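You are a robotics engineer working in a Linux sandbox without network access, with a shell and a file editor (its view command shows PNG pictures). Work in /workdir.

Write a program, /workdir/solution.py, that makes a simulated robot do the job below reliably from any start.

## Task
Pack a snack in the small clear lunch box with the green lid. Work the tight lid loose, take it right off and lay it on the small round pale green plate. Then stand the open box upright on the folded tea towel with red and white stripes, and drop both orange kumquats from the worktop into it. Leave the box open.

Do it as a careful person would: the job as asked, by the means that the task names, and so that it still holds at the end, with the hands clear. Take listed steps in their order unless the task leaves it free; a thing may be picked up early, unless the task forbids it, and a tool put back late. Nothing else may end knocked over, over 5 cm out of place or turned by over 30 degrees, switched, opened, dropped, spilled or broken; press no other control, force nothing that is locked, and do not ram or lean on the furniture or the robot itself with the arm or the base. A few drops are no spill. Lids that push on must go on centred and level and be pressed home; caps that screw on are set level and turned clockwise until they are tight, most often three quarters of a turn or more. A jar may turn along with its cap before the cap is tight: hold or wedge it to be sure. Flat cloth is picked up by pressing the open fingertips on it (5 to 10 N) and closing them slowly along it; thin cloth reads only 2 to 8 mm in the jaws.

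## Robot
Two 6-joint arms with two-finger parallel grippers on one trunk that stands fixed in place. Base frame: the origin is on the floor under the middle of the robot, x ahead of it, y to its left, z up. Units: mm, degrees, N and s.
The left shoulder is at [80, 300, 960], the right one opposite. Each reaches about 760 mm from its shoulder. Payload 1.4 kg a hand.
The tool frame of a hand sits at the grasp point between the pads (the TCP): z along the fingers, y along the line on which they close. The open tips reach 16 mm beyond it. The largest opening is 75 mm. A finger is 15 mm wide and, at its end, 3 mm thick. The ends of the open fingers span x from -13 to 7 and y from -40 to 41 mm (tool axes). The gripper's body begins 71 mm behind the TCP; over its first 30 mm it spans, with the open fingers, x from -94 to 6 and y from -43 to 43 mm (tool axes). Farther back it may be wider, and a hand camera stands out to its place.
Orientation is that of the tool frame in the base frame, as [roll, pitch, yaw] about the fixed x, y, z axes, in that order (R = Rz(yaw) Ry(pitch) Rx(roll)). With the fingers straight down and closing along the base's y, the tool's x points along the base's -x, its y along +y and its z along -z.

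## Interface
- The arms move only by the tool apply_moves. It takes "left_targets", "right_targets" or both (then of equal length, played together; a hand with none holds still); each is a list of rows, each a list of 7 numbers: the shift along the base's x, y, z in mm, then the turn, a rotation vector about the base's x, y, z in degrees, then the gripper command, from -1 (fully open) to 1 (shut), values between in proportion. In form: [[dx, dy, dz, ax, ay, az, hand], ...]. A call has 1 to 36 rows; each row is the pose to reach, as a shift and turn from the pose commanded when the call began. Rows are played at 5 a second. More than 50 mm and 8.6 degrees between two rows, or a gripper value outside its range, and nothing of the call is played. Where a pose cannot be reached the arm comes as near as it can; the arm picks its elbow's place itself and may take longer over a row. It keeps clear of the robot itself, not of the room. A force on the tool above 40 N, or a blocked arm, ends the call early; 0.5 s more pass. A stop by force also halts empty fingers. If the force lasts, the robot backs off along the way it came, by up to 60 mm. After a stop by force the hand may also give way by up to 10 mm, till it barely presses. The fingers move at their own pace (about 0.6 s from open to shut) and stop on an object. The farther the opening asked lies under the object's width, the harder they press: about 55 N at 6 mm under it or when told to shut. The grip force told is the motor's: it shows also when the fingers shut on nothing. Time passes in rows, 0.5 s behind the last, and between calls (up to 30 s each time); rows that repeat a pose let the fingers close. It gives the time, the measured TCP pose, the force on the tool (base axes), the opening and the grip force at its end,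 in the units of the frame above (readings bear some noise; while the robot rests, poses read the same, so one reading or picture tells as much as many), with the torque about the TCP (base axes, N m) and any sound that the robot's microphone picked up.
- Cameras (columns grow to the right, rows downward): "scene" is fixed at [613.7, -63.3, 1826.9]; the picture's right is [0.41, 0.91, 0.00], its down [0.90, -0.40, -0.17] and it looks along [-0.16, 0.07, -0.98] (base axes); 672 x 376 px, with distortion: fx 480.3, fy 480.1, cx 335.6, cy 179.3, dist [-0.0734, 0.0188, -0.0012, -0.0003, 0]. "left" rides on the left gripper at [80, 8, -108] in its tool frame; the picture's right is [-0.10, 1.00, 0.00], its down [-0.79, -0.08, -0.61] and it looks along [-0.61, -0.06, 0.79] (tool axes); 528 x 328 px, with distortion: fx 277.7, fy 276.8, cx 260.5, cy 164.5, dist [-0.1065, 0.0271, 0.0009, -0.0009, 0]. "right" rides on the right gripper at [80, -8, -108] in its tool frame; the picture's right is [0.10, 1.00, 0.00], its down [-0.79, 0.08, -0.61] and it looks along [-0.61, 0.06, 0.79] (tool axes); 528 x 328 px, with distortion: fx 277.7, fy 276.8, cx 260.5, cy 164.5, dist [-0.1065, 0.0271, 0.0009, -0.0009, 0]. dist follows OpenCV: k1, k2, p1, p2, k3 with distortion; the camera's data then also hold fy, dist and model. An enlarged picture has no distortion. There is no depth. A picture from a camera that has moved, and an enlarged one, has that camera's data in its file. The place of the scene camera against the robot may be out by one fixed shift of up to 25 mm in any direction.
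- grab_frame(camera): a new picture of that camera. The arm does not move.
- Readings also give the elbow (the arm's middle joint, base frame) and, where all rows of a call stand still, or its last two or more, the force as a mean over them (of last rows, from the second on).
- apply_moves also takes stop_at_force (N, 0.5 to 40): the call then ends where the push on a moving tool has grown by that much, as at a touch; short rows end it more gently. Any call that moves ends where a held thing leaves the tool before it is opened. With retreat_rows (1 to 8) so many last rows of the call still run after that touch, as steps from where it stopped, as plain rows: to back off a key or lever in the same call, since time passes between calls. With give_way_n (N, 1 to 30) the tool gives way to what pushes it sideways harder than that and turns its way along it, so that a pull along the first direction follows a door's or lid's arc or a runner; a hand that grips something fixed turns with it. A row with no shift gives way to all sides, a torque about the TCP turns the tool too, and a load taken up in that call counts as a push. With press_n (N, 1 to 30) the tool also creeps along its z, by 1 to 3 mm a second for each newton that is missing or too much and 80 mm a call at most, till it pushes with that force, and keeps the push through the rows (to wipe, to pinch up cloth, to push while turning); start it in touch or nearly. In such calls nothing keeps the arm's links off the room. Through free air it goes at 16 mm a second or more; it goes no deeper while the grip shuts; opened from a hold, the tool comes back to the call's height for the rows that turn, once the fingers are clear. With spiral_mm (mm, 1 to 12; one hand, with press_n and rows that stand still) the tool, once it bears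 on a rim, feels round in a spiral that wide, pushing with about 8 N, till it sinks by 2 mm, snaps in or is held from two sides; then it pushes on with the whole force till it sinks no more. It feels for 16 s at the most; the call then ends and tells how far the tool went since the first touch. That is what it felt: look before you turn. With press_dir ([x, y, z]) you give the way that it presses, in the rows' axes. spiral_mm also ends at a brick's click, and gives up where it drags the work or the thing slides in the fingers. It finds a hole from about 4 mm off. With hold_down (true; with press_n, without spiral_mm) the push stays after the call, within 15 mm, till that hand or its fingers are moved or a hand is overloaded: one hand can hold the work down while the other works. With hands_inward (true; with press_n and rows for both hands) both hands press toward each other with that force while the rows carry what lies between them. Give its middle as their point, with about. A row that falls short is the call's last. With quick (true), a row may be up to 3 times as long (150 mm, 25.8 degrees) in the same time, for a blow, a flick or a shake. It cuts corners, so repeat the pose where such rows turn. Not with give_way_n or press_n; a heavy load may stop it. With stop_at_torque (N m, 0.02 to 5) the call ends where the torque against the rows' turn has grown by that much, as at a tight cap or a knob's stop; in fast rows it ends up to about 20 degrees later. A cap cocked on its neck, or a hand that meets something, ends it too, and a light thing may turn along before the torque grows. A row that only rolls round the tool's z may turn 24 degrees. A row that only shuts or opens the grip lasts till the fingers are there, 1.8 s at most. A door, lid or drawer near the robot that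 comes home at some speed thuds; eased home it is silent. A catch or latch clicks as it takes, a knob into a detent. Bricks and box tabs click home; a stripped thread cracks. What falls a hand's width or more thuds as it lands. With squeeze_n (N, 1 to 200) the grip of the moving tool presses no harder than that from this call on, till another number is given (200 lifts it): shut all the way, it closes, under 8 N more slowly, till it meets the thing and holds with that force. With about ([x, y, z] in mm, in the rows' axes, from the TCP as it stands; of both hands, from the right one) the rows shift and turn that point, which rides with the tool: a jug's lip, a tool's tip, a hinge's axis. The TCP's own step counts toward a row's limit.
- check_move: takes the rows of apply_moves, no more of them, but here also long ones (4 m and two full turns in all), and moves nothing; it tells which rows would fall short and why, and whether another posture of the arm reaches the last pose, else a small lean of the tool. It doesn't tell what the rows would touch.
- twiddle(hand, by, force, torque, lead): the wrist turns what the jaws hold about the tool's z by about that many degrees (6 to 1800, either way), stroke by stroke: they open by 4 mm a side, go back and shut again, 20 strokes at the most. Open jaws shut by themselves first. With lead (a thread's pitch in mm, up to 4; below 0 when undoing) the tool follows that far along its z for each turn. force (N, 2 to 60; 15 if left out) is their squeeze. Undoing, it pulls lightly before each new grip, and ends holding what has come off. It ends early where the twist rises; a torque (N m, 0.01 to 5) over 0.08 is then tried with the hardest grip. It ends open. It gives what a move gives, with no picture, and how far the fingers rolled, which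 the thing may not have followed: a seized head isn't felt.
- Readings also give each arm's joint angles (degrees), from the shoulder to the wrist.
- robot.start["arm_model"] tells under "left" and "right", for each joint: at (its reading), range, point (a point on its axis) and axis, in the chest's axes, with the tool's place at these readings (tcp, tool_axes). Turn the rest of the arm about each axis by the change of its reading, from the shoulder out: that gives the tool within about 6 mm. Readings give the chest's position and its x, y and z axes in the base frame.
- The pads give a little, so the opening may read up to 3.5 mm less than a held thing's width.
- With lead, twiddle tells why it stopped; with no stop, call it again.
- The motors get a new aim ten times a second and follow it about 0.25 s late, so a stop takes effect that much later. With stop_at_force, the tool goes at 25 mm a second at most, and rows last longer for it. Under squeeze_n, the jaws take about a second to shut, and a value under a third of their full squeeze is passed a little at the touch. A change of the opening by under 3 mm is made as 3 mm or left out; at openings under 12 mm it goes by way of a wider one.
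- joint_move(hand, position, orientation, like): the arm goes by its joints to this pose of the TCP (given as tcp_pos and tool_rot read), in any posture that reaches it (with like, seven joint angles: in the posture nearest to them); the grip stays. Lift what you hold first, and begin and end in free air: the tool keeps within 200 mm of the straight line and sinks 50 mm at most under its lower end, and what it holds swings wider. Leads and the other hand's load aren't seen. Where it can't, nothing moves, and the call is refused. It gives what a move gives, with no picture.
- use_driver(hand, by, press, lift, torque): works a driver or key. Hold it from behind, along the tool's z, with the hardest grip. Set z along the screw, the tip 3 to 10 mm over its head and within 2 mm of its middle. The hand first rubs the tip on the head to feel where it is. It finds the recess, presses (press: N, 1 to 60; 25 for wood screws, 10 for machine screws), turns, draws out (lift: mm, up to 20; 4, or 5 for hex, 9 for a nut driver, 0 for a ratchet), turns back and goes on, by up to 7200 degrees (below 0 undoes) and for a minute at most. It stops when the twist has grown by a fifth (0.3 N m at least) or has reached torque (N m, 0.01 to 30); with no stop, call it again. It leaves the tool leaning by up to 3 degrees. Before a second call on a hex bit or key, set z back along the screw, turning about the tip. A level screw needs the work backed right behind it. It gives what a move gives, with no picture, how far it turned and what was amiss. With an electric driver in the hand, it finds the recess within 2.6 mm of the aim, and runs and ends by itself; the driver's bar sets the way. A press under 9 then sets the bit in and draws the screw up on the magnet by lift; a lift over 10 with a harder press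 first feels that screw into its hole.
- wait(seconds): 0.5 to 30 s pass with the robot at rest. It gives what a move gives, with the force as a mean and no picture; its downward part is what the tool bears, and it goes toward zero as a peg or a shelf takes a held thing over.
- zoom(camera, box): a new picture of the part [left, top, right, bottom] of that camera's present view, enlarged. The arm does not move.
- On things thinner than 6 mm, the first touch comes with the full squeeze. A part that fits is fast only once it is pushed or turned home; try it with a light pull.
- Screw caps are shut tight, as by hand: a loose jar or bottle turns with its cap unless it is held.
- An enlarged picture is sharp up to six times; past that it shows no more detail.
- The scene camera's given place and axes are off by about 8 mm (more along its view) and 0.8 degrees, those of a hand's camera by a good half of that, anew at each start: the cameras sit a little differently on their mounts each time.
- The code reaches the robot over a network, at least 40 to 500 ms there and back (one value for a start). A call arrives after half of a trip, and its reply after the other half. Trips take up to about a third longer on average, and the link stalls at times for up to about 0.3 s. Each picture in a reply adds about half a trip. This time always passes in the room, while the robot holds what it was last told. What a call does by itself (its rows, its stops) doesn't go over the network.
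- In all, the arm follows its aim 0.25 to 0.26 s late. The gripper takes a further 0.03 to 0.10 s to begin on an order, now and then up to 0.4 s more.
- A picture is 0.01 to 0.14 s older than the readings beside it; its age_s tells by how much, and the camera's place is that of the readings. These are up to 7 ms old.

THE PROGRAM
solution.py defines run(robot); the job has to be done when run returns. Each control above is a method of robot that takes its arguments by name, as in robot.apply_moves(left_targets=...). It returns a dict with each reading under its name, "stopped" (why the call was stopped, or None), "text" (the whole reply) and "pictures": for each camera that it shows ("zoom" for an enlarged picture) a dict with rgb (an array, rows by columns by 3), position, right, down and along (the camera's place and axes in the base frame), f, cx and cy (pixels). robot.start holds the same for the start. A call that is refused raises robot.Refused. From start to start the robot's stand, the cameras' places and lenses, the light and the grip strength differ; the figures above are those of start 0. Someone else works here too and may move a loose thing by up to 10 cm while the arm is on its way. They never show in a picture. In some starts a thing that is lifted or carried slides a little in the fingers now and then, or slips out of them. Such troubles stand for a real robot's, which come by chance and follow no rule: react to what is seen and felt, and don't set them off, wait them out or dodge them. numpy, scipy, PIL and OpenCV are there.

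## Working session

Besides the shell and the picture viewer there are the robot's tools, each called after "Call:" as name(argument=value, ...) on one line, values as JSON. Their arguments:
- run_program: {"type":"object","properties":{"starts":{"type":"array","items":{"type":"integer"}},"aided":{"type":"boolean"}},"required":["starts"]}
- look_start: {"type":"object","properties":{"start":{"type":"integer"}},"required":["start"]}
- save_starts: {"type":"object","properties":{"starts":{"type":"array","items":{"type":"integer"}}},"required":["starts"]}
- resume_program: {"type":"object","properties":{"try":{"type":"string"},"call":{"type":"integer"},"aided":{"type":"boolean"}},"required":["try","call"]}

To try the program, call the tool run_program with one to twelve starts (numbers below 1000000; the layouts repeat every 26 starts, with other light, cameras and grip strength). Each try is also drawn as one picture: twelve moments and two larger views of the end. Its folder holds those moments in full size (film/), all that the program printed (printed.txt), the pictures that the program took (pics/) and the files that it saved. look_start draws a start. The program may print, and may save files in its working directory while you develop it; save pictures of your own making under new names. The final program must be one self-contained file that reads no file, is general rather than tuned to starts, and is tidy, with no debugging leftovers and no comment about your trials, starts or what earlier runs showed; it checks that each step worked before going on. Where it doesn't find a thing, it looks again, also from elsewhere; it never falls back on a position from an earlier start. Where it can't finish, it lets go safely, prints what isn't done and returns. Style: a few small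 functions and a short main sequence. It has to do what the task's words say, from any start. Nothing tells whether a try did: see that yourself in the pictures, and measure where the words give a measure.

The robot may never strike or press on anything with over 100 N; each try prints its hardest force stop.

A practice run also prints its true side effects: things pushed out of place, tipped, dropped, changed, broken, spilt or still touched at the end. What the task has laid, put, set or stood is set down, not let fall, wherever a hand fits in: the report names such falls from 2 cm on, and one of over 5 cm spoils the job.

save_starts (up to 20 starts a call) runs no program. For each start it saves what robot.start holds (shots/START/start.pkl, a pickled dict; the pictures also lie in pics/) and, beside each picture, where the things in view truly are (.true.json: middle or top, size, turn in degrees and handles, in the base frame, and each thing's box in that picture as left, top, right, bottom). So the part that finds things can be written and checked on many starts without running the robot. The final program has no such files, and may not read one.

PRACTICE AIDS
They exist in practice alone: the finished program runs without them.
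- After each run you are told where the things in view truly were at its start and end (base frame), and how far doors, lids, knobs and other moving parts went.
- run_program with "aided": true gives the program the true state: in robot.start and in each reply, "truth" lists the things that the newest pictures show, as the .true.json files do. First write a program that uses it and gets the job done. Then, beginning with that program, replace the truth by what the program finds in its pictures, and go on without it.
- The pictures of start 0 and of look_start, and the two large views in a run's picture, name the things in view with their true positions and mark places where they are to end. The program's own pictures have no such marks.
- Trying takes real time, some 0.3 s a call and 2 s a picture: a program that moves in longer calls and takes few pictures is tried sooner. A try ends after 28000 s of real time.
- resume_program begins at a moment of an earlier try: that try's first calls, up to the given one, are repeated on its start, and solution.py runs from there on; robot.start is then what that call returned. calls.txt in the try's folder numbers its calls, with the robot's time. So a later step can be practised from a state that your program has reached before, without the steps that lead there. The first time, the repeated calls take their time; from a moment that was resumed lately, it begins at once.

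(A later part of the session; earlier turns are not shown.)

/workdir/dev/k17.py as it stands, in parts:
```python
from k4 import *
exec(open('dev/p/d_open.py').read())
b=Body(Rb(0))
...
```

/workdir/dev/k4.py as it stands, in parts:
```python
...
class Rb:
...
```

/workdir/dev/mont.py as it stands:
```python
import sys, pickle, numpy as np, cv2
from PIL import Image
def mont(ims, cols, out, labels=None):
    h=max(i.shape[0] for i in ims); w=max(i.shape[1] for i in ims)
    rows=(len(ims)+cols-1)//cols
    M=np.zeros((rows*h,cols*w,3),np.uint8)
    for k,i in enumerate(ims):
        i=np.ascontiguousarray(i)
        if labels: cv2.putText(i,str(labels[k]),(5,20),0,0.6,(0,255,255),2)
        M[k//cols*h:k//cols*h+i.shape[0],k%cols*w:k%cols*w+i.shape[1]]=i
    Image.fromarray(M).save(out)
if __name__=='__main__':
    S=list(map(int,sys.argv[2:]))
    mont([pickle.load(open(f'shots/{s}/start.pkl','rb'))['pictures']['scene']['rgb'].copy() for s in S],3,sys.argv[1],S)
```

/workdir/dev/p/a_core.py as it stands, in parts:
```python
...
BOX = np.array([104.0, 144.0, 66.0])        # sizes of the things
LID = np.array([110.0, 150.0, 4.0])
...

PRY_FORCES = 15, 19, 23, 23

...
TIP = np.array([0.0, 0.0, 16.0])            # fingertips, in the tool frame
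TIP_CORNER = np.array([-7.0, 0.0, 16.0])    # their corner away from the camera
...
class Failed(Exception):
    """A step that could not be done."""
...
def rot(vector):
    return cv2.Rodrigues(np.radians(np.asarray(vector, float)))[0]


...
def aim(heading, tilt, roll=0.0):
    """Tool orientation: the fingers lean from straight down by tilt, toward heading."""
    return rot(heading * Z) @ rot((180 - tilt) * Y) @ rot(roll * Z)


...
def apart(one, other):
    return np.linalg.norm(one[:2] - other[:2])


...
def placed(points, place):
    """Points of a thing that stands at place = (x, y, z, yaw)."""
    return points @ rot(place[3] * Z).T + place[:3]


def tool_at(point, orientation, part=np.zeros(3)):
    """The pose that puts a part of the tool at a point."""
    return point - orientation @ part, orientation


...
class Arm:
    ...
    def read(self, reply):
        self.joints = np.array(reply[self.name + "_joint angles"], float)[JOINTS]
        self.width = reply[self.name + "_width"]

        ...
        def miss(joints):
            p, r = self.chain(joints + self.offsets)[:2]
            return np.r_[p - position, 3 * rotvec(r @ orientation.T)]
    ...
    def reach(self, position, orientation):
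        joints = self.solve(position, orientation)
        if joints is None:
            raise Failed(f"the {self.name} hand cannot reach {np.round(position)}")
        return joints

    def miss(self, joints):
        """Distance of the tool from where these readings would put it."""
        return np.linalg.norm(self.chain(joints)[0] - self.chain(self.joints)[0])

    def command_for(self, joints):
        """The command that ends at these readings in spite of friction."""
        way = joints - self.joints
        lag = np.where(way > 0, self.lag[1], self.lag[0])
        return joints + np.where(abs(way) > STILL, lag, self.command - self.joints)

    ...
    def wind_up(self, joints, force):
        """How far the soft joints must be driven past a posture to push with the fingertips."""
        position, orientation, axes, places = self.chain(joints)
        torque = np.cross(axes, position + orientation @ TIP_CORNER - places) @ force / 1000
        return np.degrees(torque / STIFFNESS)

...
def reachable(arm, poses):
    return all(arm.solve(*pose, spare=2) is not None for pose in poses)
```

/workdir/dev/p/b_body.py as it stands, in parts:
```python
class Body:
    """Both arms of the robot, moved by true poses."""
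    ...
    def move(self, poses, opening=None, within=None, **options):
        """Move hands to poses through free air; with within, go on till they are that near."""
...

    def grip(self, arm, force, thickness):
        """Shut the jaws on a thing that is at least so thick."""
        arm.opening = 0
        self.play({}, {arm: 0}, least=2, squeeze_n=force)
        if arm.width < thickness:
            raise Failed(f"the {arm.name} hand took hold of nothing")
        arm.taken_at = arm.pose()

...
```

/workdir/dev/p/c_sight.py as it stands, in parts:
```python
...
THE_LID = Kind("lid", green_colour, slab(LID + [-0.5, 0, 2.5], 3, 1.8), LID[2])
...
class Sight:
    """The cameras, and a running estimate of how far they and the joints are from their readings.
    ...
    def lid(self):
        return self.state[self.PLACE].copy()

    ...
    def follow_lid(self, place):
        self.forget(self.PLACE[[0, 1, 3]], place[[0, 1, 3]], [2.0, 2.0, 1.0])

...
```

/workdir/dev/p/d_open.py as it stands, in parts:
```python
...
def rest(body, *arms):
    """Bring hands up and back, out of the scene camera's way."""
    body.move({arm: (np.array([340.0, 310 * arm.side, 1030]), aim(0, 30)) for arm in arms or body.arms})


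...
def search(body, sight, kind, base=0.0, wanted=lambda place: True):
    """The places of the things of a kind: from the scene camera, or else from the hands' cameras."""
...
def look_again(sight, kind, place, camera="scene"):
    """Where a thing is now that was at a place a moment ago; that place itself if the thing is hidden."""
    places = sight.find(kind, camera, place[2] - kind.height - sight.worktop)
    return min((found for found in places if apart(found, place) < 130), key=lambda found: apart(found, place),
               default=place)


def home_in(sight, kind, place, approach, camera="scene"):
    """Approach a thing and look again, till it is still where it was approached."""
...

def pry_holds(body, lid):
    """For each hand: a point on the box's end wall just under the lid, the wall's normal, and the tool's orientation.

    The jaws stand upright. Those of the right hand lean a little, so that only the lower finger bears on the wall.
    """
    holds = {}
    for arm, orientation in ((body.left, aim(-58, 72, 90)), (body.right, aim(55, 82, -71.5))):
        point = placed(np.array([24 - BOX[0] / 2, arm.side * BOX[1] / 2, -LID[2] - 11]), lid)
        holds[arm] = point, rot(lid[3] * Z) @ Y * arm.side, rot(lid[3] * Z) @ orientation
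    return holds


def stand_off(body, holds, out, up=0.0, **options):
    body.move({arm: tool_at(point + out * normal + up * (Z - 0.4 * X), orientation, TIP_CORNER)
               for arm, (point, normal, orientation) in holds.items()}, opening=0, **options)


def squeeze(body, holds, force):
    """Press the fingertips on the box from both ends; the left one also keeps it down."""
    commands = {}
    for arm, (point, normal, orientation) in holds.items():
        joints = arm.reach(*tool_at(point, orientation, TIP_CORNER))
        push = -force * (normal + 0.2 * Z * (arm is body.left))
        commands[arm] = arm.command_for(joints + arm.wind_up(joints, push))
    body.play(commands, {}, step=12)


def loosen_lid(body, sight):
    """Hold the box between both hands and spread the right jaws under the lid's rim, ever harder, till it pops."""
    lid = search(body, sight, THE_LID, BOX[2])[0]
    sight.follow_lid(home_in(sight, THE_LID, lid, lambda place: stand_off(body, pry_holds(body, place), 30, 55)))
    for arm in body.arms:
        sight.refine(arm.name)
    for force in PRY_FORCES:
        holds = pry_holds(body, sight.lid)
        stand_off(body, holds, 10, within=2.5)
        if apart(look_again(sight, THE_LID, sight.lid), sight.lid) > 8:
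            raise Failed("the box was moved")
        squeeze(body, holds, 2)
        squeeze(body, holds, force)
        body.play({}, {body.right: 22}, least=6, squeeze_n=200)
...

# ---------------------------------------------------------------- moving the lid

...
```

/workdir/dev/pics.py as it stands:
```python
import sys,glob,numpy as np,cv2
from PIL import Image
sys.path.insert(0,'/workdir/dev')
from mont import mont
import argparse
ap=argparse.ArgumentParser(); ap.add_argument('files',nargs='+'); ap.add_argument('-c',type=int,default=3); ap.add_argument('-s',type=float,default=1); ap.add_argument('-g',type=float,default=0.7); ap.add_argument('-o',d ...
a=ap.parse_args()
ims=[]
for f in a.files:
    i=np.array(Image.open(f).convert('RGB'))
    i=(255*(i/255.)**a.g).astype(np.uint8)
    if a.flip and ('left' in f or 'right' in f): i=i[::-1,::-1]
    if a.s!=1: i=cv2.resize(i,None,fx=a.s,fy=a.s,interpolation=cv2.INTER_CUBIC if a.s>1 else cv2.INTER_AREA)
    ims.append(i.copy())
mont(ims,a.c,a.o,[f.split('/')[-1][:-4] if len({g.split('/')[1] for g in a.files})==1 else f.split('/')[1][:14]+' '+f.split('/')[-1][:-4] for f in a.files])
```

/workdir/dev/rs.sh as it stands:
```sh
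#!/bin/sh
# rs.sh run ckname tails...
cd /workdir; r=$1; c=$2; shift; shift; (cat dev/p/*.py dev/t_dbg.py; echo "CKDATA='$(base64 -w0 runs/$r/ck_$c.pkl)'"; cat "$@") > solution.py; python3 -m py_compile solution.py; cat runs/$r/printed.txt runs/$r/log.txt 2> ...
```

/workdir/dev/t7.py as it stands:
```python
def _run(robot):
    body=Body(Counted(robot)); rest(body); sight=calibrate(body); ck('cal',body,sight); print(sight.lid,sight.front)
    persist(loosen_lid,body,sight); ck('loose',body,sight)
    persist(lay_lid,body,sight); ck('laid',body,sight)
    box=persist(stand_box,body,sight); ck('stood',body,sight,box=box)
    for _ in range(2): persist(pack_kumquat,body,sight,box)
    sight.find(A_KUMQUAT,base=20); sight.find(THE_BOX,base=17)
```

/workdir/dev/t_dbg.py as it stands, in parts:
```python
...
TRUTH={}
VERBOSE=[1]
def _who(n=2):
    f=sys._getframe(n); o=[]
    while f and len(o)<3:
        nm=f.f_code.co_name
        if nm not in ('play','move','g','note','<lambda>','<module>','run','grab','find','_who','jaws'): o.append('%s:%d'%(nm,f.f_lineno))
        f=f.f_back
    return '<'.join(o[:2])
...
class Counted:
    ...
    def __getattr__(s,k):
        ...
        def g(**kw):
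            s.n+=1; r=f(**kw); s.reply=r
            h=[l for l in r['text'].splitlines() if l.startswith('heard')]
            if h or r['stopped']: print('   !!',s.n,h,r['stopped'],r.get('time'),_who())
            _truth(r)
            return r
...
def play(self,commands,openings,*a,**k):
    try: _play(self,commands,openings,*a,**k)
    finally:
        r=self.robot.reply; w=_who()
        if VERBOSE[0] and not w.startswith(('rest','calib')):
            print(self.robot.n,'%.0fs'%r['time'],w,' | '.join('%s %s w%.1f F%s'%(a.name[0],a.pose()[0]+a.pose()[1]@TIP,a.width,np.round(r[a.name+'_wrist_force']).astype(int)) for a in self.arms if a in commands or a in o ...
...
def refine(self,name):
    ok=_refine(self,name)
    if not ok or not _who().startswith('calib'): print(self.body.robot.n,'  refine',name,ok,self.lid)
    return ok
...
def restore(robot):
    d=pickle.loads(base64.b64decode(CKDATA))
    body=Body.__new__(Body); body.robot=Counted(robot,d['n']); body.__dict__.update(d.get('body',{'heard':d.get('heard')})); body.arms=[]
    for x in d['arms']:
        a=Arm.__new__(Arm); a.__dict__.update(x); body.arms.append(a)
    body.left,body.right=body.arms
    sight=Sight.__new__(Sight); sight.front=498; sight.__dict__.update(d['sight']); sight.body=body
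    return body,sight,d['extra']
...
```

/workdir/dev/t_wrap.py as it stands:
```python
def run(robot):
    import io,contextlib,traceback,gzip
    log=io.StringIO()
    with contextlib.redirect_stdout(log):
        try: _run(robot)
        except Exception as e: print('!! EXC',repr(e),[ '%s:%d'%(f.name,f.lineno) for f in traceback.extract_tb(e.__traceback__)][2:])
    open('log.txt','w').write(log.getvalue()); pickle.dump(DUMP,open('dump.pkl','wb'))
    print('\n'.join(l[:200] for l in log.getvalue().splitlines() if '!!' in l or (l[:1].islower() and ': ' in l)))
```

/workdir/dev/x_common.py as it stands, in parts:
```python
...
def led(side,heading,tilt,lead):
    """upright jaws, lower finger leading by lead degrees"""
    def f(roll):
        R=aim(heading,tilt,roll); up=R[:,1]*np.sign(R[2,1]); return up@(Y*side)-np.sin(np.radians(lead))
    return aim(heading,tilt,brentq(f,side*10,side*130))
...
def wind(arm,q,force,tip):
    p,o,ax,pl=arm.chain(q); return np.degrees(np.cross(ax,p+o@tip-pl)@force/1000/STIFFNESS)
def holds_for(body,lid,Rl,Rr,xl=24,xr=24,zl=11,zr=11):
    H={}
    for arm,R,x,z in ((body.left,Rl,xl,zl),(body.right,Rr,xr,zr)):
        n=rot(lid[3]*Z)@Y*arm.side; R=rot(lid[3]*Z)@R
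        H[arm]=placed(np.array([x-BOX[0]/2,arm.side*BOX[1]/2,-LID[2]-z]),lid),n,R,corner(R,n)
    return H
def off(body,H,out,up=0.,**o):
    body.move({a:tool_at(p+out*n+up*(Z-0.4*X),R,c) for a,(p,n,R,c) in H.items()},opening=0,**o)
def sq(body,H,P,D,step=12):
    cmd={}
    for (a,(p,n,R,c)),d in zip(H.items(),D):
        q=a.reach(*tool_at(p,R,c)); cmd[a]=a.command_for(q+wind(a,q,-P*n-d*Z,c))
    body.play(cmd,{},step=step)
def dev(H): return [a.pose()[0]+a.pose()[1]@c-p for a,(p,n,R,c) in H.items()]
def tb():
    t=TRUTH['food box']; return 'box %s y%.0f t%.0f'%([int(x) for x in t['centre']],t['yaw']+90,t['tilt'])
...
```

Call:
resume_program(try="runs/025_start6", call=22, aided=true)

```text
start 6: the program ran to its end; ended at 382 s after 171 calls; force stops 0; side effects: none; picture: runs/030_start6/film.png
truly, at the start (base frame, mm): food box middle [620.0, -130.0, 903.0], turned -90.0 degrees; folded tea towel middle [660.0, 70.0, 878.0], turned -90.0 degrees; kumquat middle [530.0, -30.0, 883.0], turned -90.0 degrees; kumquat middle [529.0, 50.0, 883.0], turned -90.0 degrees; small plate middle [600.0, -330.0, 880.0], turned -90.0 degrees; food box lid middle [620.0, -130.0, 938.0], turned -90.0 degrees; peninsula top drawer middle [737.0, 118.0, 708.0], slid to 0.0 (shut 0.0, open 450.0); rice bowl middle [822.0, -350.0, 897.0], turned -90.0 degrees; tumbler middle [845.0, 300.0, 925.0], turned -90.0 degrees
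truly, at the end (base frame, mm): food box middle [552.0, -165.0, 903.0], turned -88.0 degrees; folded tea towel middle [660.0, 70.0, 878.0], turned -90.0 degrees; kumquat middle [530.0, -30.0, 883.0], turned -90.0 degrees; kumquat middle [529.0, 50.0, 883.0], turned -90.0 degrees; food box lid middle [546.0, -166.0, 938.0], turned -88.0 degrees; small plate middle [600.0, -330.0, 880.0], turned -90.0 degrees; rice bowl middle [822.0, -350.0, 897.0], turned -90.0 degrees; peninsula top drawer middle [737.0, 118.0, 708.0], slid to 0.0 (shut 0.0, open 450.0); tumbler middle [835.0, 180.0, 925.0], turned -90.0 degrees
truly, parts that move: peninsula top drawer slides from 0 (shut) to 450 (open) mm: 0 at the start, 0 to 0 on the way, 0 at the end
B
6 [-4 -7 -1] [-3  5  1] [-4 -6 -1] [-5  4 -1] box [620, -130, 903] y-2 t0 ] y-2 t0
8 [-3 -8  5] [-3  5  1] [-3 -8  4] [-3  4  1] box [624, -132, 904] y-3 t1 ] y-3 t1
10 [-4 -8  2] [-3  7  1] [-4 -7  2] [-2  7  0] box [625, -131, 903] y-3 t0 ] y-3 t0
12 [  0 -10   6] [-4  6  0] [ 2 -9  6] [-5  6 -1] box [624, -136, 903] y-2 t0 ] y-2 t0
14 [-4 -9 -8] [-5 10  0] [-4 -8 -8] [-4  9  0] box [622, -136, 904] y4 t0 8] y5 t0
16 [ -4 -11   0] [-5  9  1] [ -4 -10  -1] [-6  9  0] box [622, -133, 903] y4 t0 8] y5 t0
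18 [ -3 -11   0] [-8 11  1] [ -2 -10   0] [-7 11  3] box [621, -130, 905] y5 t1 0] y6 t1
20 [ -5 -13  -6] [-7 10  1] [ -4 -11  -7] [-8  9  0] box [619, -127, 903] y6 t0 8] y7 t0
22 [ -2 -13  -3] [-8 11  2] [ -1 -11  -4] [-8 11  1] box [617, -122, 903] y10 t0 ] y10 t0
end box [624, -130, 903] y10 t0 lid [624, -132, 938] y10 t0
reclose 25  lid [616, -135, 938] y10 t0
C
6 [-5 -8  6] [-2  5  0] [-4 -8  6] [-2  4  0] box [617, -134, 903] y10 t0 ] y10 t0
8 [-4 -9  3] [-3  4 -3] [-4 -8  3] [-2  4  0] box [619, -135, 904] y9 t1 9] y9 t1
10 [-3 -7  7] [-6  7 -3] [-2 -6  7] [-6  7  0] box [619, -133, 904] y8 t1 9] y8 t1
12 [-5 -8  1] [-5  9  2] [-3 -6  2] [-5  9 -2] box [620, -129, 903] y7 t0 8] y7 t0
14 [-6 -9  3] [-7  9 -1] [-5 -9  3] [-6  8 -2] box [615, -124, 903] y2 t0 8] y3 t0
16 [ -7 -11   7] [-7  7 -3] [ -6 -11   7] [-7  8 -2] box [612, -125, 904] y3 t0 9] y4 t0
   !! 141 ['heard: pop'] None 277.6 ladder:894<_run_code:88
18 [ -3 -11  13] [-8  9 -3] [  0 -10  16] [-9 11 -3] box [614, -122, 907] y4 t3 2] y4 t3
   !! 142 ['heard: snap'] None 280.6 off:859<ladder:896
end box [611, -121, 903] y7 t0 lid [611, -122, 938] y7 t0
reclose 25  lid [557, -175, 938] y3 t0
A
6 [-4 -7  5] [-4  4  0] [-3 -5  3] [-5  4 -1] box [558, -174, 904] y2 t1 9] y2 t1
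8 [-4 -7  6] [-1  5  5] [-4 -4 -2] [-3  6 -1] box [559, -172, 905] y1 t2 0] y2 t2
10 [-4 -8  4] [-6  6  1] [-2 -6  1] [-4  6  3] box [561, -171, 910] y0 t6 4] y0 t6
12 [-4 -7  4] [-5  8  2] [-2 -6  3] [-6  7  1] box [559, -169, 908] y0 t4 2] y0 t4
14 [-4 -9  8] [-4  8  1] [-2 -6  8] [-5  7 -1] box [555, -167, 903] y0 t0 8] y1 t0
   !! 191 ['heard: pop'] None 377.2 ladder:894<_run_code:88
16 [-7 -9  5] [-3  8  3] [-3 -9  9] [-1  8  6] box [555, -166, 903] y1 t0 6] y0 t8
end box [552, -165, 903] y2 t0 lid [546, -166, 938] y2 t0
```

```bash
cd /workdir; ls runs/018_start0/pics/*.png | tr '\n' ' '; python3 dev/pics.py -c 3 -g 0.6 -s 0.7 $(ls runs/018_start0/pics/*zoom*.png | head -6)
```

```text
runs/018_start0/pics/043_right.png runs/018_start0/pics/053_zoom.png runs/018_start0/pics/054_zoom.png runs/018_start0/pics/058_zoom.png runs/018_start0/pics/059_zoom.png runs/018_start0/pics/062_zoom.png runs/018_start0/pics/063_zoom.png runs/018_start0/pics/064_scene.png 
```

View /workdir/dev/v.png

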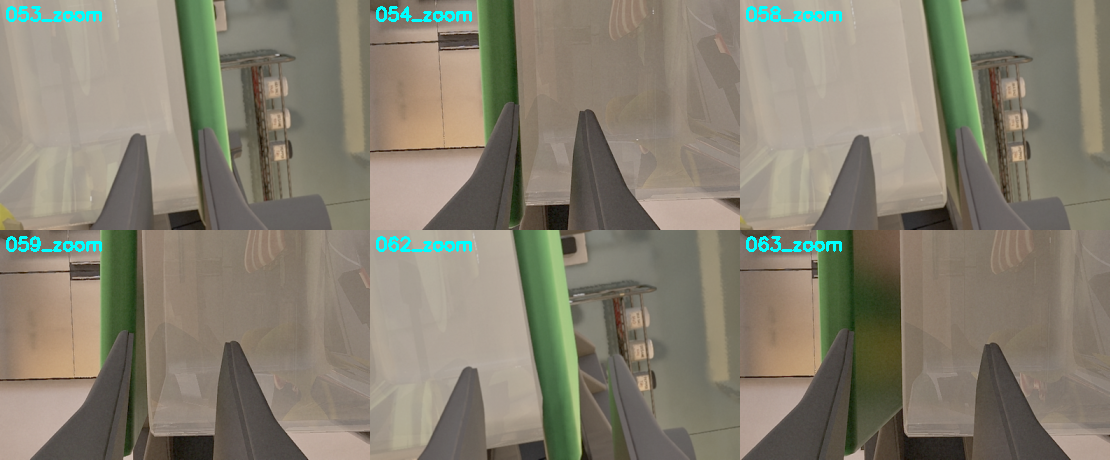

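```bash
cd /workdir; cat > dev/x3.py <<'E'
def tl():
    t=TRUTH['food box lid']; return 'lid %s y%.0f t%.0f'%([int(x) for x in t['centre']],t['yaw']+90,t['tilt'])
def tight(body): return body.heard.rfind('snap')>=body.heard.rfind('pop')
def reclose(body,sight):
    rest(body); sight.follow_lid(look_again(sight,THE_LID,sight.lid)); a=body.right; R=aim(20,45)
    if tight(body): return
    p=sight.lid[:3]
    body.move({a:tool_at(p+50*Z,R,TIP)},opening=0); body.move({a:tool_at(p,R,TIP)})
    q=a.reach(*tool_at(p,R,TIP))
    for f in (5,10,15,20):
        body.play({a:q+wind(a,q,-f*Z,TIP)},{},step=12)
        if tight(body): break
    body.move({a:tool_at(p+50*Z,R,TIP)},step=15); rest(body); sight.follow_lid(look_again(sight,THE_LID,sight.lid)); print('  reclose',f,tight(body),tl())
def ladder(body,sight,Rl,Rr,both,Dl,Dr,Ps,fast=False,**kw):
    H=holds_for(body,sight.lid,Rl,Rr,**kw); off(body,H,30,55)
    for P in Ps:
        sight.follow_lid(look_again(sight,THE_LID,sight.lid))
        H=holds_for(body,sight.lid,Rl,Rr,**kw)
        off(body,H,10,within=3); sq(body,H,2,(0,0)); sq(body,H,P,(Dl*P,Dr*P)); d0=dev(H)
        if min(d[2] for d in d0)>-12:
            arms=body.arms if both else [body.right]
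            if fast:
                for a in arms: a.opening=20
            body.play({},dict.fromkeys(arms,20),least=3 if fast else 6,squeeze_n=200)
        d1=dev(H)
        print('  ',P,'z',*[round(d[2]) for d in d0+d1],'x',*[round(d[0]) for d in d0],tb(),tl()[-8:],'' if tight(body) else 'POP')
        done=not tight(body)
        off(body,H,14,step=15)
        if done: break
    off(body,H,30,55)
Counted.__getattr__0=Counted.__getattr__
def run(robot):
    VERBOSE[0]=0
    body,sight,_=restore(robot); Sight.find=_find
    for name,both,fast,lead in (('Afast',1,1,4),('Cfast',0,1,4),('Afast7',1,1,7),('Cfast7',0,1,7),('Aslow7',1,0,7),('Afast',1,1,4)):
        print(name); ladder(body,sight,led(1,-58,76,lead),led(-1,55,82,lead),both,0,0,range(6,21,3),fast,xl=30,xr=30); reclose(body,sight)
        if not tight(body): break
E
sed -i "s/if h or r\['stopped'\]: print/if (h and VERBOSE[0]) or r['stopped']: print/" dev/t_dbg.py
dev/rs.sh 025_start6 cal dev/x_common.py dev/x3.py
```

```text
CK cal call 22
```

Call:
resume_program(try="runs/025_start6", call=22, aided=true)

```text
start 6: the program ran to its end; ended at 334 s after 141 calls; force stops 0; side effects: none; picture: runs/031_start6/film.png
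truly, at the start (base frame, mm): food box middle [620.0, -130.0, 903.0], turned -90.0 degrees; folded tea towel middle [660.0, 70.0, 878.0], turned -90.0 degrees; kumquat middle [530.0, -30.0, 883.0], turned -90.0 degrees; kumquat middle [529.0, 50.0, 883.0], turned -90.0 degrees; small plate middle [600.0, -330.0, 880.0], turned -90.0 degrees; food box lid middle [620.0, -130.0, 938.0], turned -90.0 degrees; peninsula top drawer middle [737.0, 118.0, 708.0], slid to 0.0 (shut 0.0, open 450.0); rice bowl middle [822.0, -350.0, 897.0], turned -90.0 degrees; tumbler middle [845.0, 300.0, 925.0], turned -90.0 degrees
truly, at the end (base frame, mm): food box middle [624.0, -120.0, 903.0], turned -97.0 degrees; folded tea towel middle [660.0, 70.0, 878.0], turned -90.0 degrees; kumquat middle [530.0, -30.0, 883.0], turned -90.0 degrees; kumquat middle [529.0, 50.0, 883.0], turned -90.0 degrees; small plate middle [600.0, -330.0, 880.0], turned -90.0 degrees; food box lid middle [624.0, -120.0, 938.0], turned -93.0 degrees
truly, parts that move: peninsula top drawer slides from 0 (shut) to 450 (open) mm: 0 at the start, 0 to 0 on the way, 0 at the end; peninsula middle drawer slides from 0 (shut) to 450 (open) mm: 0 at the start, 0 to 0 on the way, 0 at the end
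Afast
   6 z 4 0 3 7 x -4 -3 box [621, -130, 903] y0 t0 2] y0 t3 POP
  reclose 5 True lid [623, -130, 938] y-2 t0
Cfast
   6 z 3 -2 3 0 x -3 -4 box [624, -129, 903] y-3 t0 ] y-3 t0 
   9 z 4 5 4 7 x -5 -2 box [625, -126, 904] y-3 t1 ] y-3 t2 POP
  reclose 5 True lid [620, -128, 938] y3 t0
Afast7
   6 z 8 -1 8 3 x -2 -4 box [623, -127, 908] y1 t4 3] y0 t4 
   9 z 4 1 5 7 x -4 -4 box [621, -126, 903] y-1 t0 ] y-1 t2 POP
  reclose 5 True lid [621, -125, 938] y2 t0
Cfast7
   6 z 2 1 2 1 x -3 -3 box [623, -125, 903] y-2 t0 8] y1 t0 
   9 z 10 2 14 4 x 0 -5 box [626, -124, 907] y-5 t3 ] y-3 t2 POP
  reclose 5 True lid [620, -121, 938] y-4 t0
Aslow7
   6 z 3 1 3 2 x -5 -2 box [622, -120, 905] y-5 t2 ] y-4 t2 
   9 z 5 1 11 9 x -4 -3 box [625, -121, 903] y-6 t0 5] y2 t6 POP
  reclose 5 True lid [623, -121, 938] y-3 t0
Afast
   6 z 3 1 7 3 x -4 -3 box [624, -120, 905] y-6 t1 ] y-3 t1 
   9 z 5 3 7 4 x -4 -2 box [626, -119, 903] y-7 t0 ] y-3 t2 POP
  reclose 5 True lid [624, -120, 938] y-3 t0
```

```bash
cd /workdir; python3 - <<'E'
s=open('dev/p/d_open.py').read()
a=s.index("def pry_holds"); b=s.index("# ---------------------------------------------------------------- moving the lid")
s=s[:a]+'''def pry_holds(body, lid):
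    """For each hand: a point on the box's end wall just under the lid, the wall's normal, and the tool's orientation.

    The jaws stand upright and lean a little, so that only the lower finger bears on the wall.
    """
    turn = rot(lid[3] * Z)
    return {arm: (placed(np.array([30 - BOX[0] / 2, arm.side * BOX[1] / 2, -LID[2] - 12]), lid), turn @ Y * arm.side,
                  turn @ aim(-56 * arm.side, 77, 63.5 * arm.side)) for arm in body.arms}


def stand_off(body, holds, out, up=0.0, **options):
    body.move({arm: tool_at(point + out * normal + up * (Z - 0.4 * X), orientation, TIP_CORNER)
               for arm, (point, normal, orientation) in holds.items()}, **options)


def squeeze(body, holds, force):
    """Press the fingertips on the box from both ends and a little down; tells whether they stayed in place."""
    postures = {arm: arm.reach(*tool_at(point, orientation, TIP_CORNER)) for arm, (point, _, orientation) in holds.items()}
    body.play({arm: arm.command_for(joints + arm.wind_up(joints, -force * (holds[arm][1] + 0.07 * Z)))
               for arm, joints in postures.items()}, {}, step=12)
    return all(arm.miss(joints) < 22 for arm, joints in postures.items())


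def lid_is_loose(body):
    return body.heard.rfind("pop") > body.heard.rfind("snap")


def loosen_lid(body, sight):
    """Hold the box between both hands, ever harder, and flick the jaws open under the lid's rim till it pops."""
    lid = search(body, sight, THE_LID, BOX[2])[0]
    sight.follow_lid(home_in(sight, THE_LID, lid, lambda place: stand_off(body, pry_holds(body, place), 30, 55, opening=0)))
    for arm in body.arms:
        sight.refine(arm.name)
    for force in PRY_FORCES:
        holds = pry_holds(body, sight.lid)
        stand_off(body, holds, 10, opening=0, within=2.5)
        if apart(look_again(sight, THE_LID, sight.lid), sight.lid) > 8:
            raise Failed("the box was moved")
        if squeeze(body, holds, 2) and squeeze(body, holds, force):
            body.jaws(body.arms, 20, 200)
        stand_off(body, holds, 14, step=15)
        sight.follow_lid(look_again(sight, THE_LID, sight.lid))
        if lid_is_loose(body):
            return stand_off(body, holds, 30, 55)
    raise Failed("the lid stays tight")


'''+s[b:]
open('dev/p/d_open.py','w').write(s)
s=open('dev/p/b_body.py').read()
s=s.replace('''    def grip(self, arm, force, thickness):
        """Shut the jaws on a thing that is at least so thick."""
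        arm.opening = 0
        self.play({}, {arm: 0}, least=2, squeeze_n=force)
''','''    def jaws(self, arms, opening, force):
        """Send jaws to an opening at their own pace."""
        for arm in arms:
            arm.opening = opening
        self.play({}, dict.fromkeys(arms, opening), least=2, squeeze_n=force)

    def grip(self, arm, force, thickness):
        """Shut the jaws on a thing that is at least so thick."""
        self.jaws([arm], 0, force)
''')
open('dev/p/b_body.py','w').write(s)
s=open('dev/p/a_core.py').read()
s=s.replace("PRY_FORCES = 15, 19, 23, 23","PRY_FORCES = 8, 11, 14, 17, 20")
open('dev/p/a_core.py','w').write(s)
E
cat > dev/k18.py <<'E'
from k4 import *
exec(open('dev/p/d_open.py').read())
b=Body(Rb(0))
R=aim(56,77,-63.5); print('lead',np.degrees(np.arcsin(abs(R[:,1]@Y))),R.round(2).tolist())
for x in (540,580,620,660,700,720):
  o=''
  for y in range(-230,80,25):
    for yaw in (0,):
      H=pry_holds(b,np.array([x,y,940,yaw]))
      o+=' '+''.join('lr'[a.side<0] if reachable(a,[tool_at(p+out*n+up*(Z-.4*X),R,TIP_CORNER) for out,up in((0,0),(14,0),(30,55))]) else '-' for a,(p,n,R) in H.items())
  print(x,o)
E
python3 dev/k18.py; sed -i "s/'jaws'): o.append/'jaws','<dictcomp>'): o.append/" dev/t_dbg.py; dev/mk.sh dev/t_dbg.py dev/t7.py dev/t_wrap.py
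```

```text
lead 4.7387061297734485 [[0.69, -0.48, 0.54], [-0.58, 0.08, 0.81], [-0.43, -0.87, -0.22]]
540  l- lr lr lr lr lr lr lr lr lr lr lr lr
580  lr lr lr lr lr lr lr lr lr lr lr lr lr
620  lr lr lr lr lr lr lr lr lr lr lr lr lr
660  lr lr lr lr lr lr lr lr lr lr lr lr lr
700  lr lr lr lr lr lr lr lr lr lr lr lr lr
720  -r lr lr lr lr lr lr lr lr lr lr lr lr
```

Call:
run_program(starts=[4,7,8,11,12,13,14,15], aided=true)

```text
start 4: the program ran to its end; ended at 180 s after 113 calls; force stops 0; side effects: none; picture: runs/032_start4/film.png
truly, at the start (base frame, mm): food box middle [620.0, -30.0, 903.0], turned -90.0 degrees; folded tea towel middle [660.0, 170.0, 878.0], turned -90.0 degrees; kumquat middle [530.0, 70.0, 883.0], turned -90.0 degrees; kumquat middle [529.0, 150.0, 883.0], turned -90.0 degrees; small plate middle [600.0, -230.0, 880.0], turned -90.0 degrees; food box lid middle [620.0, -30.0, 938.0], turned -90.0 degrees; peninsula top drawer middle [737.0, 218.0, 708.0], slid to 0.0 (shut 0.0, open 450.0); rice bowl middle [822.0, -250.0, 897.0], turned -90.0 degrees; peninsula cupboard door middle [539.0, -366.0, 479.0], turned to 0.0 degrees (shut 0.0, open 88.0); tumbler middle [835.0, 280.0, 925.0], turned -90.0 degrees
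truly, at the end (base frame, mm): food box middle [664.0, 174.0, 920.0], turned -89.0 degrees; folded tea towel middle [661.0, 170.0, 878.0], turned -90.0 degrees; kumquat middle [640.0, 177.0, 901.0], turned -80.0 degrees; kumquat middle [698.0, 170.0, 903.0], turned -88.0 degrees; food box lid middle [599.0, -230.0, 892.0], turned -90.0 degrees; small plate middle [601.0, -230.0, 880.0], turned -90.0 degrees
truly, parts that move: peninsula top drawer slides from 0 (shut) to 450 (open) mm: 0 at the start, 0 to 0 on the way, 0 at the end; peninsula cupboard door turns from 0 (shut) to 88 (open) degrees: 0 at the start, 0 to 0 on the way, 0 at the end; peninsula middle drawer slides from 0 (shut) to 450 (open) mm: 0 at the start, 0 to 0 on the way, 0 at the end
   !! 39 ['heard: pop'] None 62.6 loosen_lid:617<persist:768

start 7: the program ran to its end; ended at 189 s after 131 calls; force stops 0; side effects: none; picture: runs/032_start7/film.png
truly, at the start (base frame, mm): food box middle [620.0, -30.0, 903.0], turned -90.0 degrees; folded tea towel middle [660.0, 170.0, 878.0], turned -90.0 degrees; kumquat middle [530.0, 70.0, 883.0], turned -90.0 degrees; kumquat middle [529.0, 150.0, 883.0], turned -90.0 degrees; small plate middle [600.0, -230.0, 880.0], turned -90.0 degrees; food box lid middle [620.0, -30.0, 938.0], turned -90.0 degrees; peninsula top drawer middle [737.0, 218.0, 708.0], slid to 0.0 (shut 0.0, open 450.0); rice bowl middle [822.0, -250.0, 897.0], turned -90.0 degrees; peninsula cupboard door middle [539.0, -366.0, 479.0], turned to 0.0 degrees (shut 0.0, open 88.0); tumbler middle [835.0, 280.0, 925.0], turned -90.0 degrees
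truly, at the end (base frame, mm): food box middle [668.0, 170.0, 920.0], turned -90.0 degrees; folded tea towel middle [670.0, 169.0, 878.0], turned -90.0 degrees; kumquat middle [672.0, 158.0, 903.0], turned 2.0 degrees; kumquat middle [699.0, 169.0, 903.0], turned -96.0 degrees; food box lid middle [602.0, -237.0, 892.0], turned -94.0 degrees; small plate middle [600.0, -230.0, 880.0], turned -90.0 degrees
truly, parts that move: peninsula top drawer slides from 0 (shut) to 450 (open) mm: 0 at the start, 0 to 0 on the way, 0 at the end; peninsula cupboard door turns from 0 (shut) to 88 (open) degrees: 0 at the start, 0 to 0 on the way, 0 at the end; peninsula middle drawer slides from 0 (shut) to 450 (open) mm: 0 at the start, 0 to 0 on the way, 0 at the end
   !! 48 ['heard: pop'] None 69.3 loosen_lid:617<persist:768

start 8: the program ran to its end; ended at 172 s after 117 calls; force stops 0; side effects: none; picture: runs/032_start8/film.png
truly, at the start (base frame, mm): food box middle [620.0, -80.0, 903.0], turned -90.0 degrees; folded tea towel middle [660.0, 120.0, 878.0], turned -90.0 degrees; kumquat middle [530.0, 20.0, 883.0], turned -90.0 degrees; kumquat middle [529.0, 100.0, 883.0], turned -90.0 degrees; small plate middle [600.0, -280.0, 880.0], turned -90.0 degrees; food box lid middle [620.0, -80.0, 938.0], turned -90.0 degrees; peninsula top drawer middle [737.0, 168.0, 708.0], slid to 0.0 (shut 0.0, open 450.0); rice bowl middle [822.0, -300.0, 897.0], turned -90.0 degrees; tumbler middle [835.0, 230.0, 925.0], turned -90.0 degrees; peninsula cupboard door middle [539.0, -416.0, 479.0], turned to 0.0 degrees (shut 0.0, open 88.0); tumbler middle [845.0, 350.0, 925.0], turned -90.0 degrees
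truly, at the end (base frame, mm): food box middle [667.0, 118.0, 920.0], turned -90.0 degrees; folded tea towel middle [666.0, 117.0, 878.0], turned -92.0 degrees; kumquat middle [656.0, 119.0, 903.0], turned -134.0 degrees; kumquat middle [702.0, 113.0, 903.0], turned -99.0 degrees; food box lid middle [601.0, -282.0, 892.0], turned -90.0 degrees; small plate middle [601.0, -280.0, 880.0], turned -90.0 degrees
truly, parts that move: peninsula top drawer slides from 0 (shut) to 450 (open) mm: 0 at the start, 0 to 0 on the way, 0 at the end; peninsula cupboard door turns from 0 (shut) to 88 (open) degrees: 0 at the start, 0 to 0 on the way, 0 at the end; peninsula middle drawer slides from 0 (shut) to 450 (open) mm: 0 at the start, 0 to 0 on the way, 0 at the end
   !! 41 ['heard: pop'] None 60.3 loosen_lid:617<persist:768

start 11: the program ran to its end; ended at 176 s after 113 calls; force stops 0; side effects: none; picture: runs/032_start11/film.png
truly, at the start (base frame, mm): food box middle [620.0, -80.0, 903.0], turned -90.0 degrees; folded tea towel middle [660.0, 120.0, 878.0], turned -90.0 degrees; kumquat middle [530.0, 20.0, 883.0], turned -90.0 degrees; kumquat middle [529.0, 100.0, 883.0], turned -90.0 degrees; small plate middle [600.0, -280.0, 880.0], turned -90.0 degrees; food box lid middle [620.0, -80.0, 938.0], turned -90.0 degrees; peninsula top drawer middle [737.0, 168.0, 708.0], slid to 0.0 (shut 0.0, open 450.0); rice bowl middle [822.0, -300.0, 897.0], turned -90.0 degrees; peninsula cupboard door middle [539.0, -416.0, 479.0], turned to 0.0 degrees (shut 0.0, open 88.0); tumbler middle [835.0, 230.0, 925.0], turned -90.0 degrees
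truly, at the end (base frame, mm): food box middle [671.0, 124.0, 920.0], turned -91.0 degrees; folded tea towel middle [668.0, 119.0, 878.0], turned -90.0 degrees; kumquat middle [682.0, 136.0, 904.0], turned -72.0 degrees; kumquat middle [705.0, 121.0, 903.0], turned -85.0 degrees; food box lid middle [597.0, -283.0, 892.0], turned -90.0 degrees; small plate middle [602.0, -280.0, 880.0], turned -90.0 degrees
truly, parts that move: peninsula top drawer slides from 0 (shut) to 450 (open) mm: 0 at the start, 0 to 0 on the way, 0 at the end; peninsula cupboard door turns from 0 (shut) to 88 (open) degrees: 0 at the start, 0 to 0 on the way, 0 at the end; peninsula middle drawer slides from 0 (shut) to 450 (open) mm: 0 at the start, 0 to 0 on the way, 0 at the end
   !! 40 ['heard: pop'] None 61.3 loosen_lid:617<persist:768

start 12: the program ran to its end; ended at 172 s after 111 calls; force stops 0; side effects: none; picture: runs/032_start12/film.png
truly, at the start (base frame, mm): food box middle [620.0, -130.0, 903.0], turned -90.0 degrees; folded tea towel middle [660.0, 70.0, 878.0], turned -90.0 degrees; kumquat middle [530.0, -30.0, 883.0], turned -90.0 degrees; kumquat middle [529.0, 50.0, 883.0], turned -90.0 degrees; small plate middle [600.0, -330.0, 880.0], turned -90.0 degrees; food box lid middle [620.0, -130.0, 938.0], turned -90.0 degrees; peninsula top drawer middle [737.0, 118.0, 708.0], slid to 0.0 (shut 0.0, open 450.0); rice bowl middle [822.0, -350.0, 897.0], turned -90.0 degrees; tumbler middle [845.0, 300.0, 925.0], turned -90.0 degrees
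truly, at the end (base frame, mm): food box middle [658.0, 72.0, 920.0], turned -90.0 degrees; folded tea towel middle [660.0, 76.0, 878.0], turned -88.0 degrees; kumquat middle [645.0, 102.0, 901.0], turned 151.0 degrees; kumquat middle [692.0, 67.0, 903.0], turned -101.0 degrees; food box lid middle [601.0, -336.0, 892.0], turned -92.0 degrees; small plate middle [601.0, -330.0, 880.0], turned -90.0 degrees
truly, parts that move: peninsula top drawer slides from 0 (shut) to 450 (open) mm: 0 at the start, 0 to 0 on the way, 0 at the end; peninsula middle drawer slides from 0 (shut) to 450 (open) mm: 0 at the start, 0 to 0 on the way, 0 at the end; peninsula cupboard door turns from 0 (shut) to 88 (open) degrees: 0 at the start, 0 to 0 on the way, 0 at the end
   !! 33 ['heard: pop'] None 53.0 loosen_lid:617<persist:768

start 13: the program ran to its end; ended at 168 s after 108 calls; force stops 0; side effects: none; picture: runs/032_start13/film.png
truly, at the start (base frame, mm): food box middle [620.0, -30.0, 903.0], turned -90.0 degrees; folded tea towel middle [660.0, 170.0, 878.0], turned -90.0 degrees; kumquat middle [530.0, 70.0, 883.0], turned -90.0 degrees; kumquat middle [529.0, 150.0, 883.0], turned -90.0 degrees; small plate middle [600.0, -230.0, 880.0], turned -90.0 degrees; food box lid middle [620.0, -30.0, 938.0], turned -90.0 degrees; peninsula top drawer middle [737.0, 218.0, 708.0], slid to 0.0 (shut 0.0, open 450.0); rice bowl middle [822.0, -250.0, 897.0], turned -90.0 degrees; peninsula cupboard door middle [539.0, -366.0, 479.0], turned to 0.0 degrees (shut 0.0, open 88.0); tumbler middle [835.0, 280.0, 925.0], turned -90.0 degrees
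truly, at the end (base frame, mm): food box middle [661.0, 176.0, 920.0], turned -90.0 degrees; folded tea towel middle [661.0, 170.0, 878.0], turned -90.0 degrees; kumquat middle [629.0, 200.0, 902.0], turned -89.0 degrees; kumquat middle [696.0, 175.0, 903.0], turned -102.0 degrees; food box lid middle [596.0, -232.0, 892.0], turned -89.0 degrees; small plate middle [601.0, -230.0, 880.0], turned -90.0 degrees
truly, parts that move: peninsula top drawer slides from 0 (shut) to 450 (open) mm: 0 at the start, 0 to 0 on the way, 0 at the end; peninsula cupboard door turns from 0 (shut) to 88 (open) degrees: 0 at the start, 0 to 0 on the way, 0 at the end; peninsula middle drawer slides from 0 (shut) to 450 (open) mm: 0 at the start, 0 to 0 on the way, 0 at the end
   !! 32 ['heard: pop'] None 53.2 loosen_lid:617<persist:768

start 14: the program ran to its end; ended at 216 s after 127 calls; force stops 0; side effects: none; picture: runs/032_start14/film.png
truly, at the start (base frame, mm): food box middle [620.0, -80.0, 903.0], turned -90.0 degrees; folded tea towel middle [660.0, 120.0, 878.0], turned -90.0 degrees; kumquat middle [530.0, 20.0, 883.0], turned -90.0 degrees; kumquat middle [529.0, 100.0, 883.0], turned -90.0 degrees; small plate middle [600.0, -280.0, 880.0], turned -90.0 degrees; food box lid middle [620.0, -80.0, 938.0], turned -90.0 degrees; peninsula top drawer middle [737.0, 168.0, 708.0], slid to 0.0 (shut 0.0, open 450.0); rice bowl middle [822.0, -300.0, 897.0], turned -90.0 degrees; peninsula cupboard door middle [539.0, -416.0, 479.0], turned to 0.0 degrees (shut 0.0, open 88.0); tumbler middle [835.0, 230.0, 925.0], turned -90.0 degrees
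truly, at the end (base frame, mm): food box middle [658.0, 122.0, 920.0], turned -90.0 degrees; folded tea towel middle [660.0, 120.0, 878.0], turned -90.0 degrees; kumquat middle [637.0, 119.0, 902.0], turned -136.0 degrees; kumquat middle [692.0, 136.0, 903.0], turned -80.0 degrees; food box lid middle [600.0, -285.0, 892.0], turned -92.0 degrees; small plate middle [600.0, -280.0, 880.0], turned -90.0 degrees
truly, parts that move: peninsula top drawer slides from 0 (shut) to 450 (open) mm: 0 at the start, 0 to 0 on the way, 0 at the end; peninsula cupboard door turns from 0 (shut) to 88 (open) degrees: 0 at the start, 0 to 0 on the way, 0 at the end; peninsula middle drawer slides from 0 (shut) to 450 (open) mm: 0 at the start, 0 to 0 on the way, 0 at the end
   !! 51 ['heard: pop'] None 85.0 loosen_lid:617<persist:768

start 15: the program ran to its end; ended at 193 s after 107 calls; force stops 0; side effects: none; picture: runs/032_start15/film.png
truly, at the start (base frame, mm): food box middle [620.0, -130.0, 903.0], turned -90.0 degrees; folded tea towel middle [660.0, 70.0, 878.0], turned -90.0 degrees; kumquat middle [530.0, -30.0, 883.0], turned -90.0 degrees; kumquat middle [529.0, 50.0, 883.0], turned -90.0 degrees; small plate middle [600.0, -330.0, 880.0], turned -90.0 degrees; food box lid middle [620.0, -130.0, 938.0], turned -90.0 degrees; peninsula top drawer middle [737.0, 118.0, 708.0], slid to 0.0 (shut 0.0, open 450.0); tumbler middle [845.0, 300.0, 925.0], turned -90.0 degrees
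truly, at the end (base frame, mm): food box middle [662.0, 72.0, 920.0], turned -90.0 degrees; folded tea towel middle [660.0, 74.0, 878.0], turned -89.0 degrees; kumquat middle [669.0, 64.0, 903.0], turned -61.0 degrees; kumquat middle [696.0, 69.0, 904.0], turned -75.0 degrees; food box lid middle [601.0, -333.0, 892.0], turned -91.0 degrees; small plate middle [601.0, -330.0, 880.0], turned -90.0 degrees
truly, parts that move: peninsula top drawer slides from 0 (shut) to 450 (open) mm: 0 at the start, 0 to 0 on the way, 0 at the end; peninsula middle drawer slides from 0 (shut) to 450 (open) mm: 0 at the start, 0 to 0 on the way, 0 at the end
   !! 32 ['heard: pop'] None 59.6 loosen_lid:617<persist:768
```

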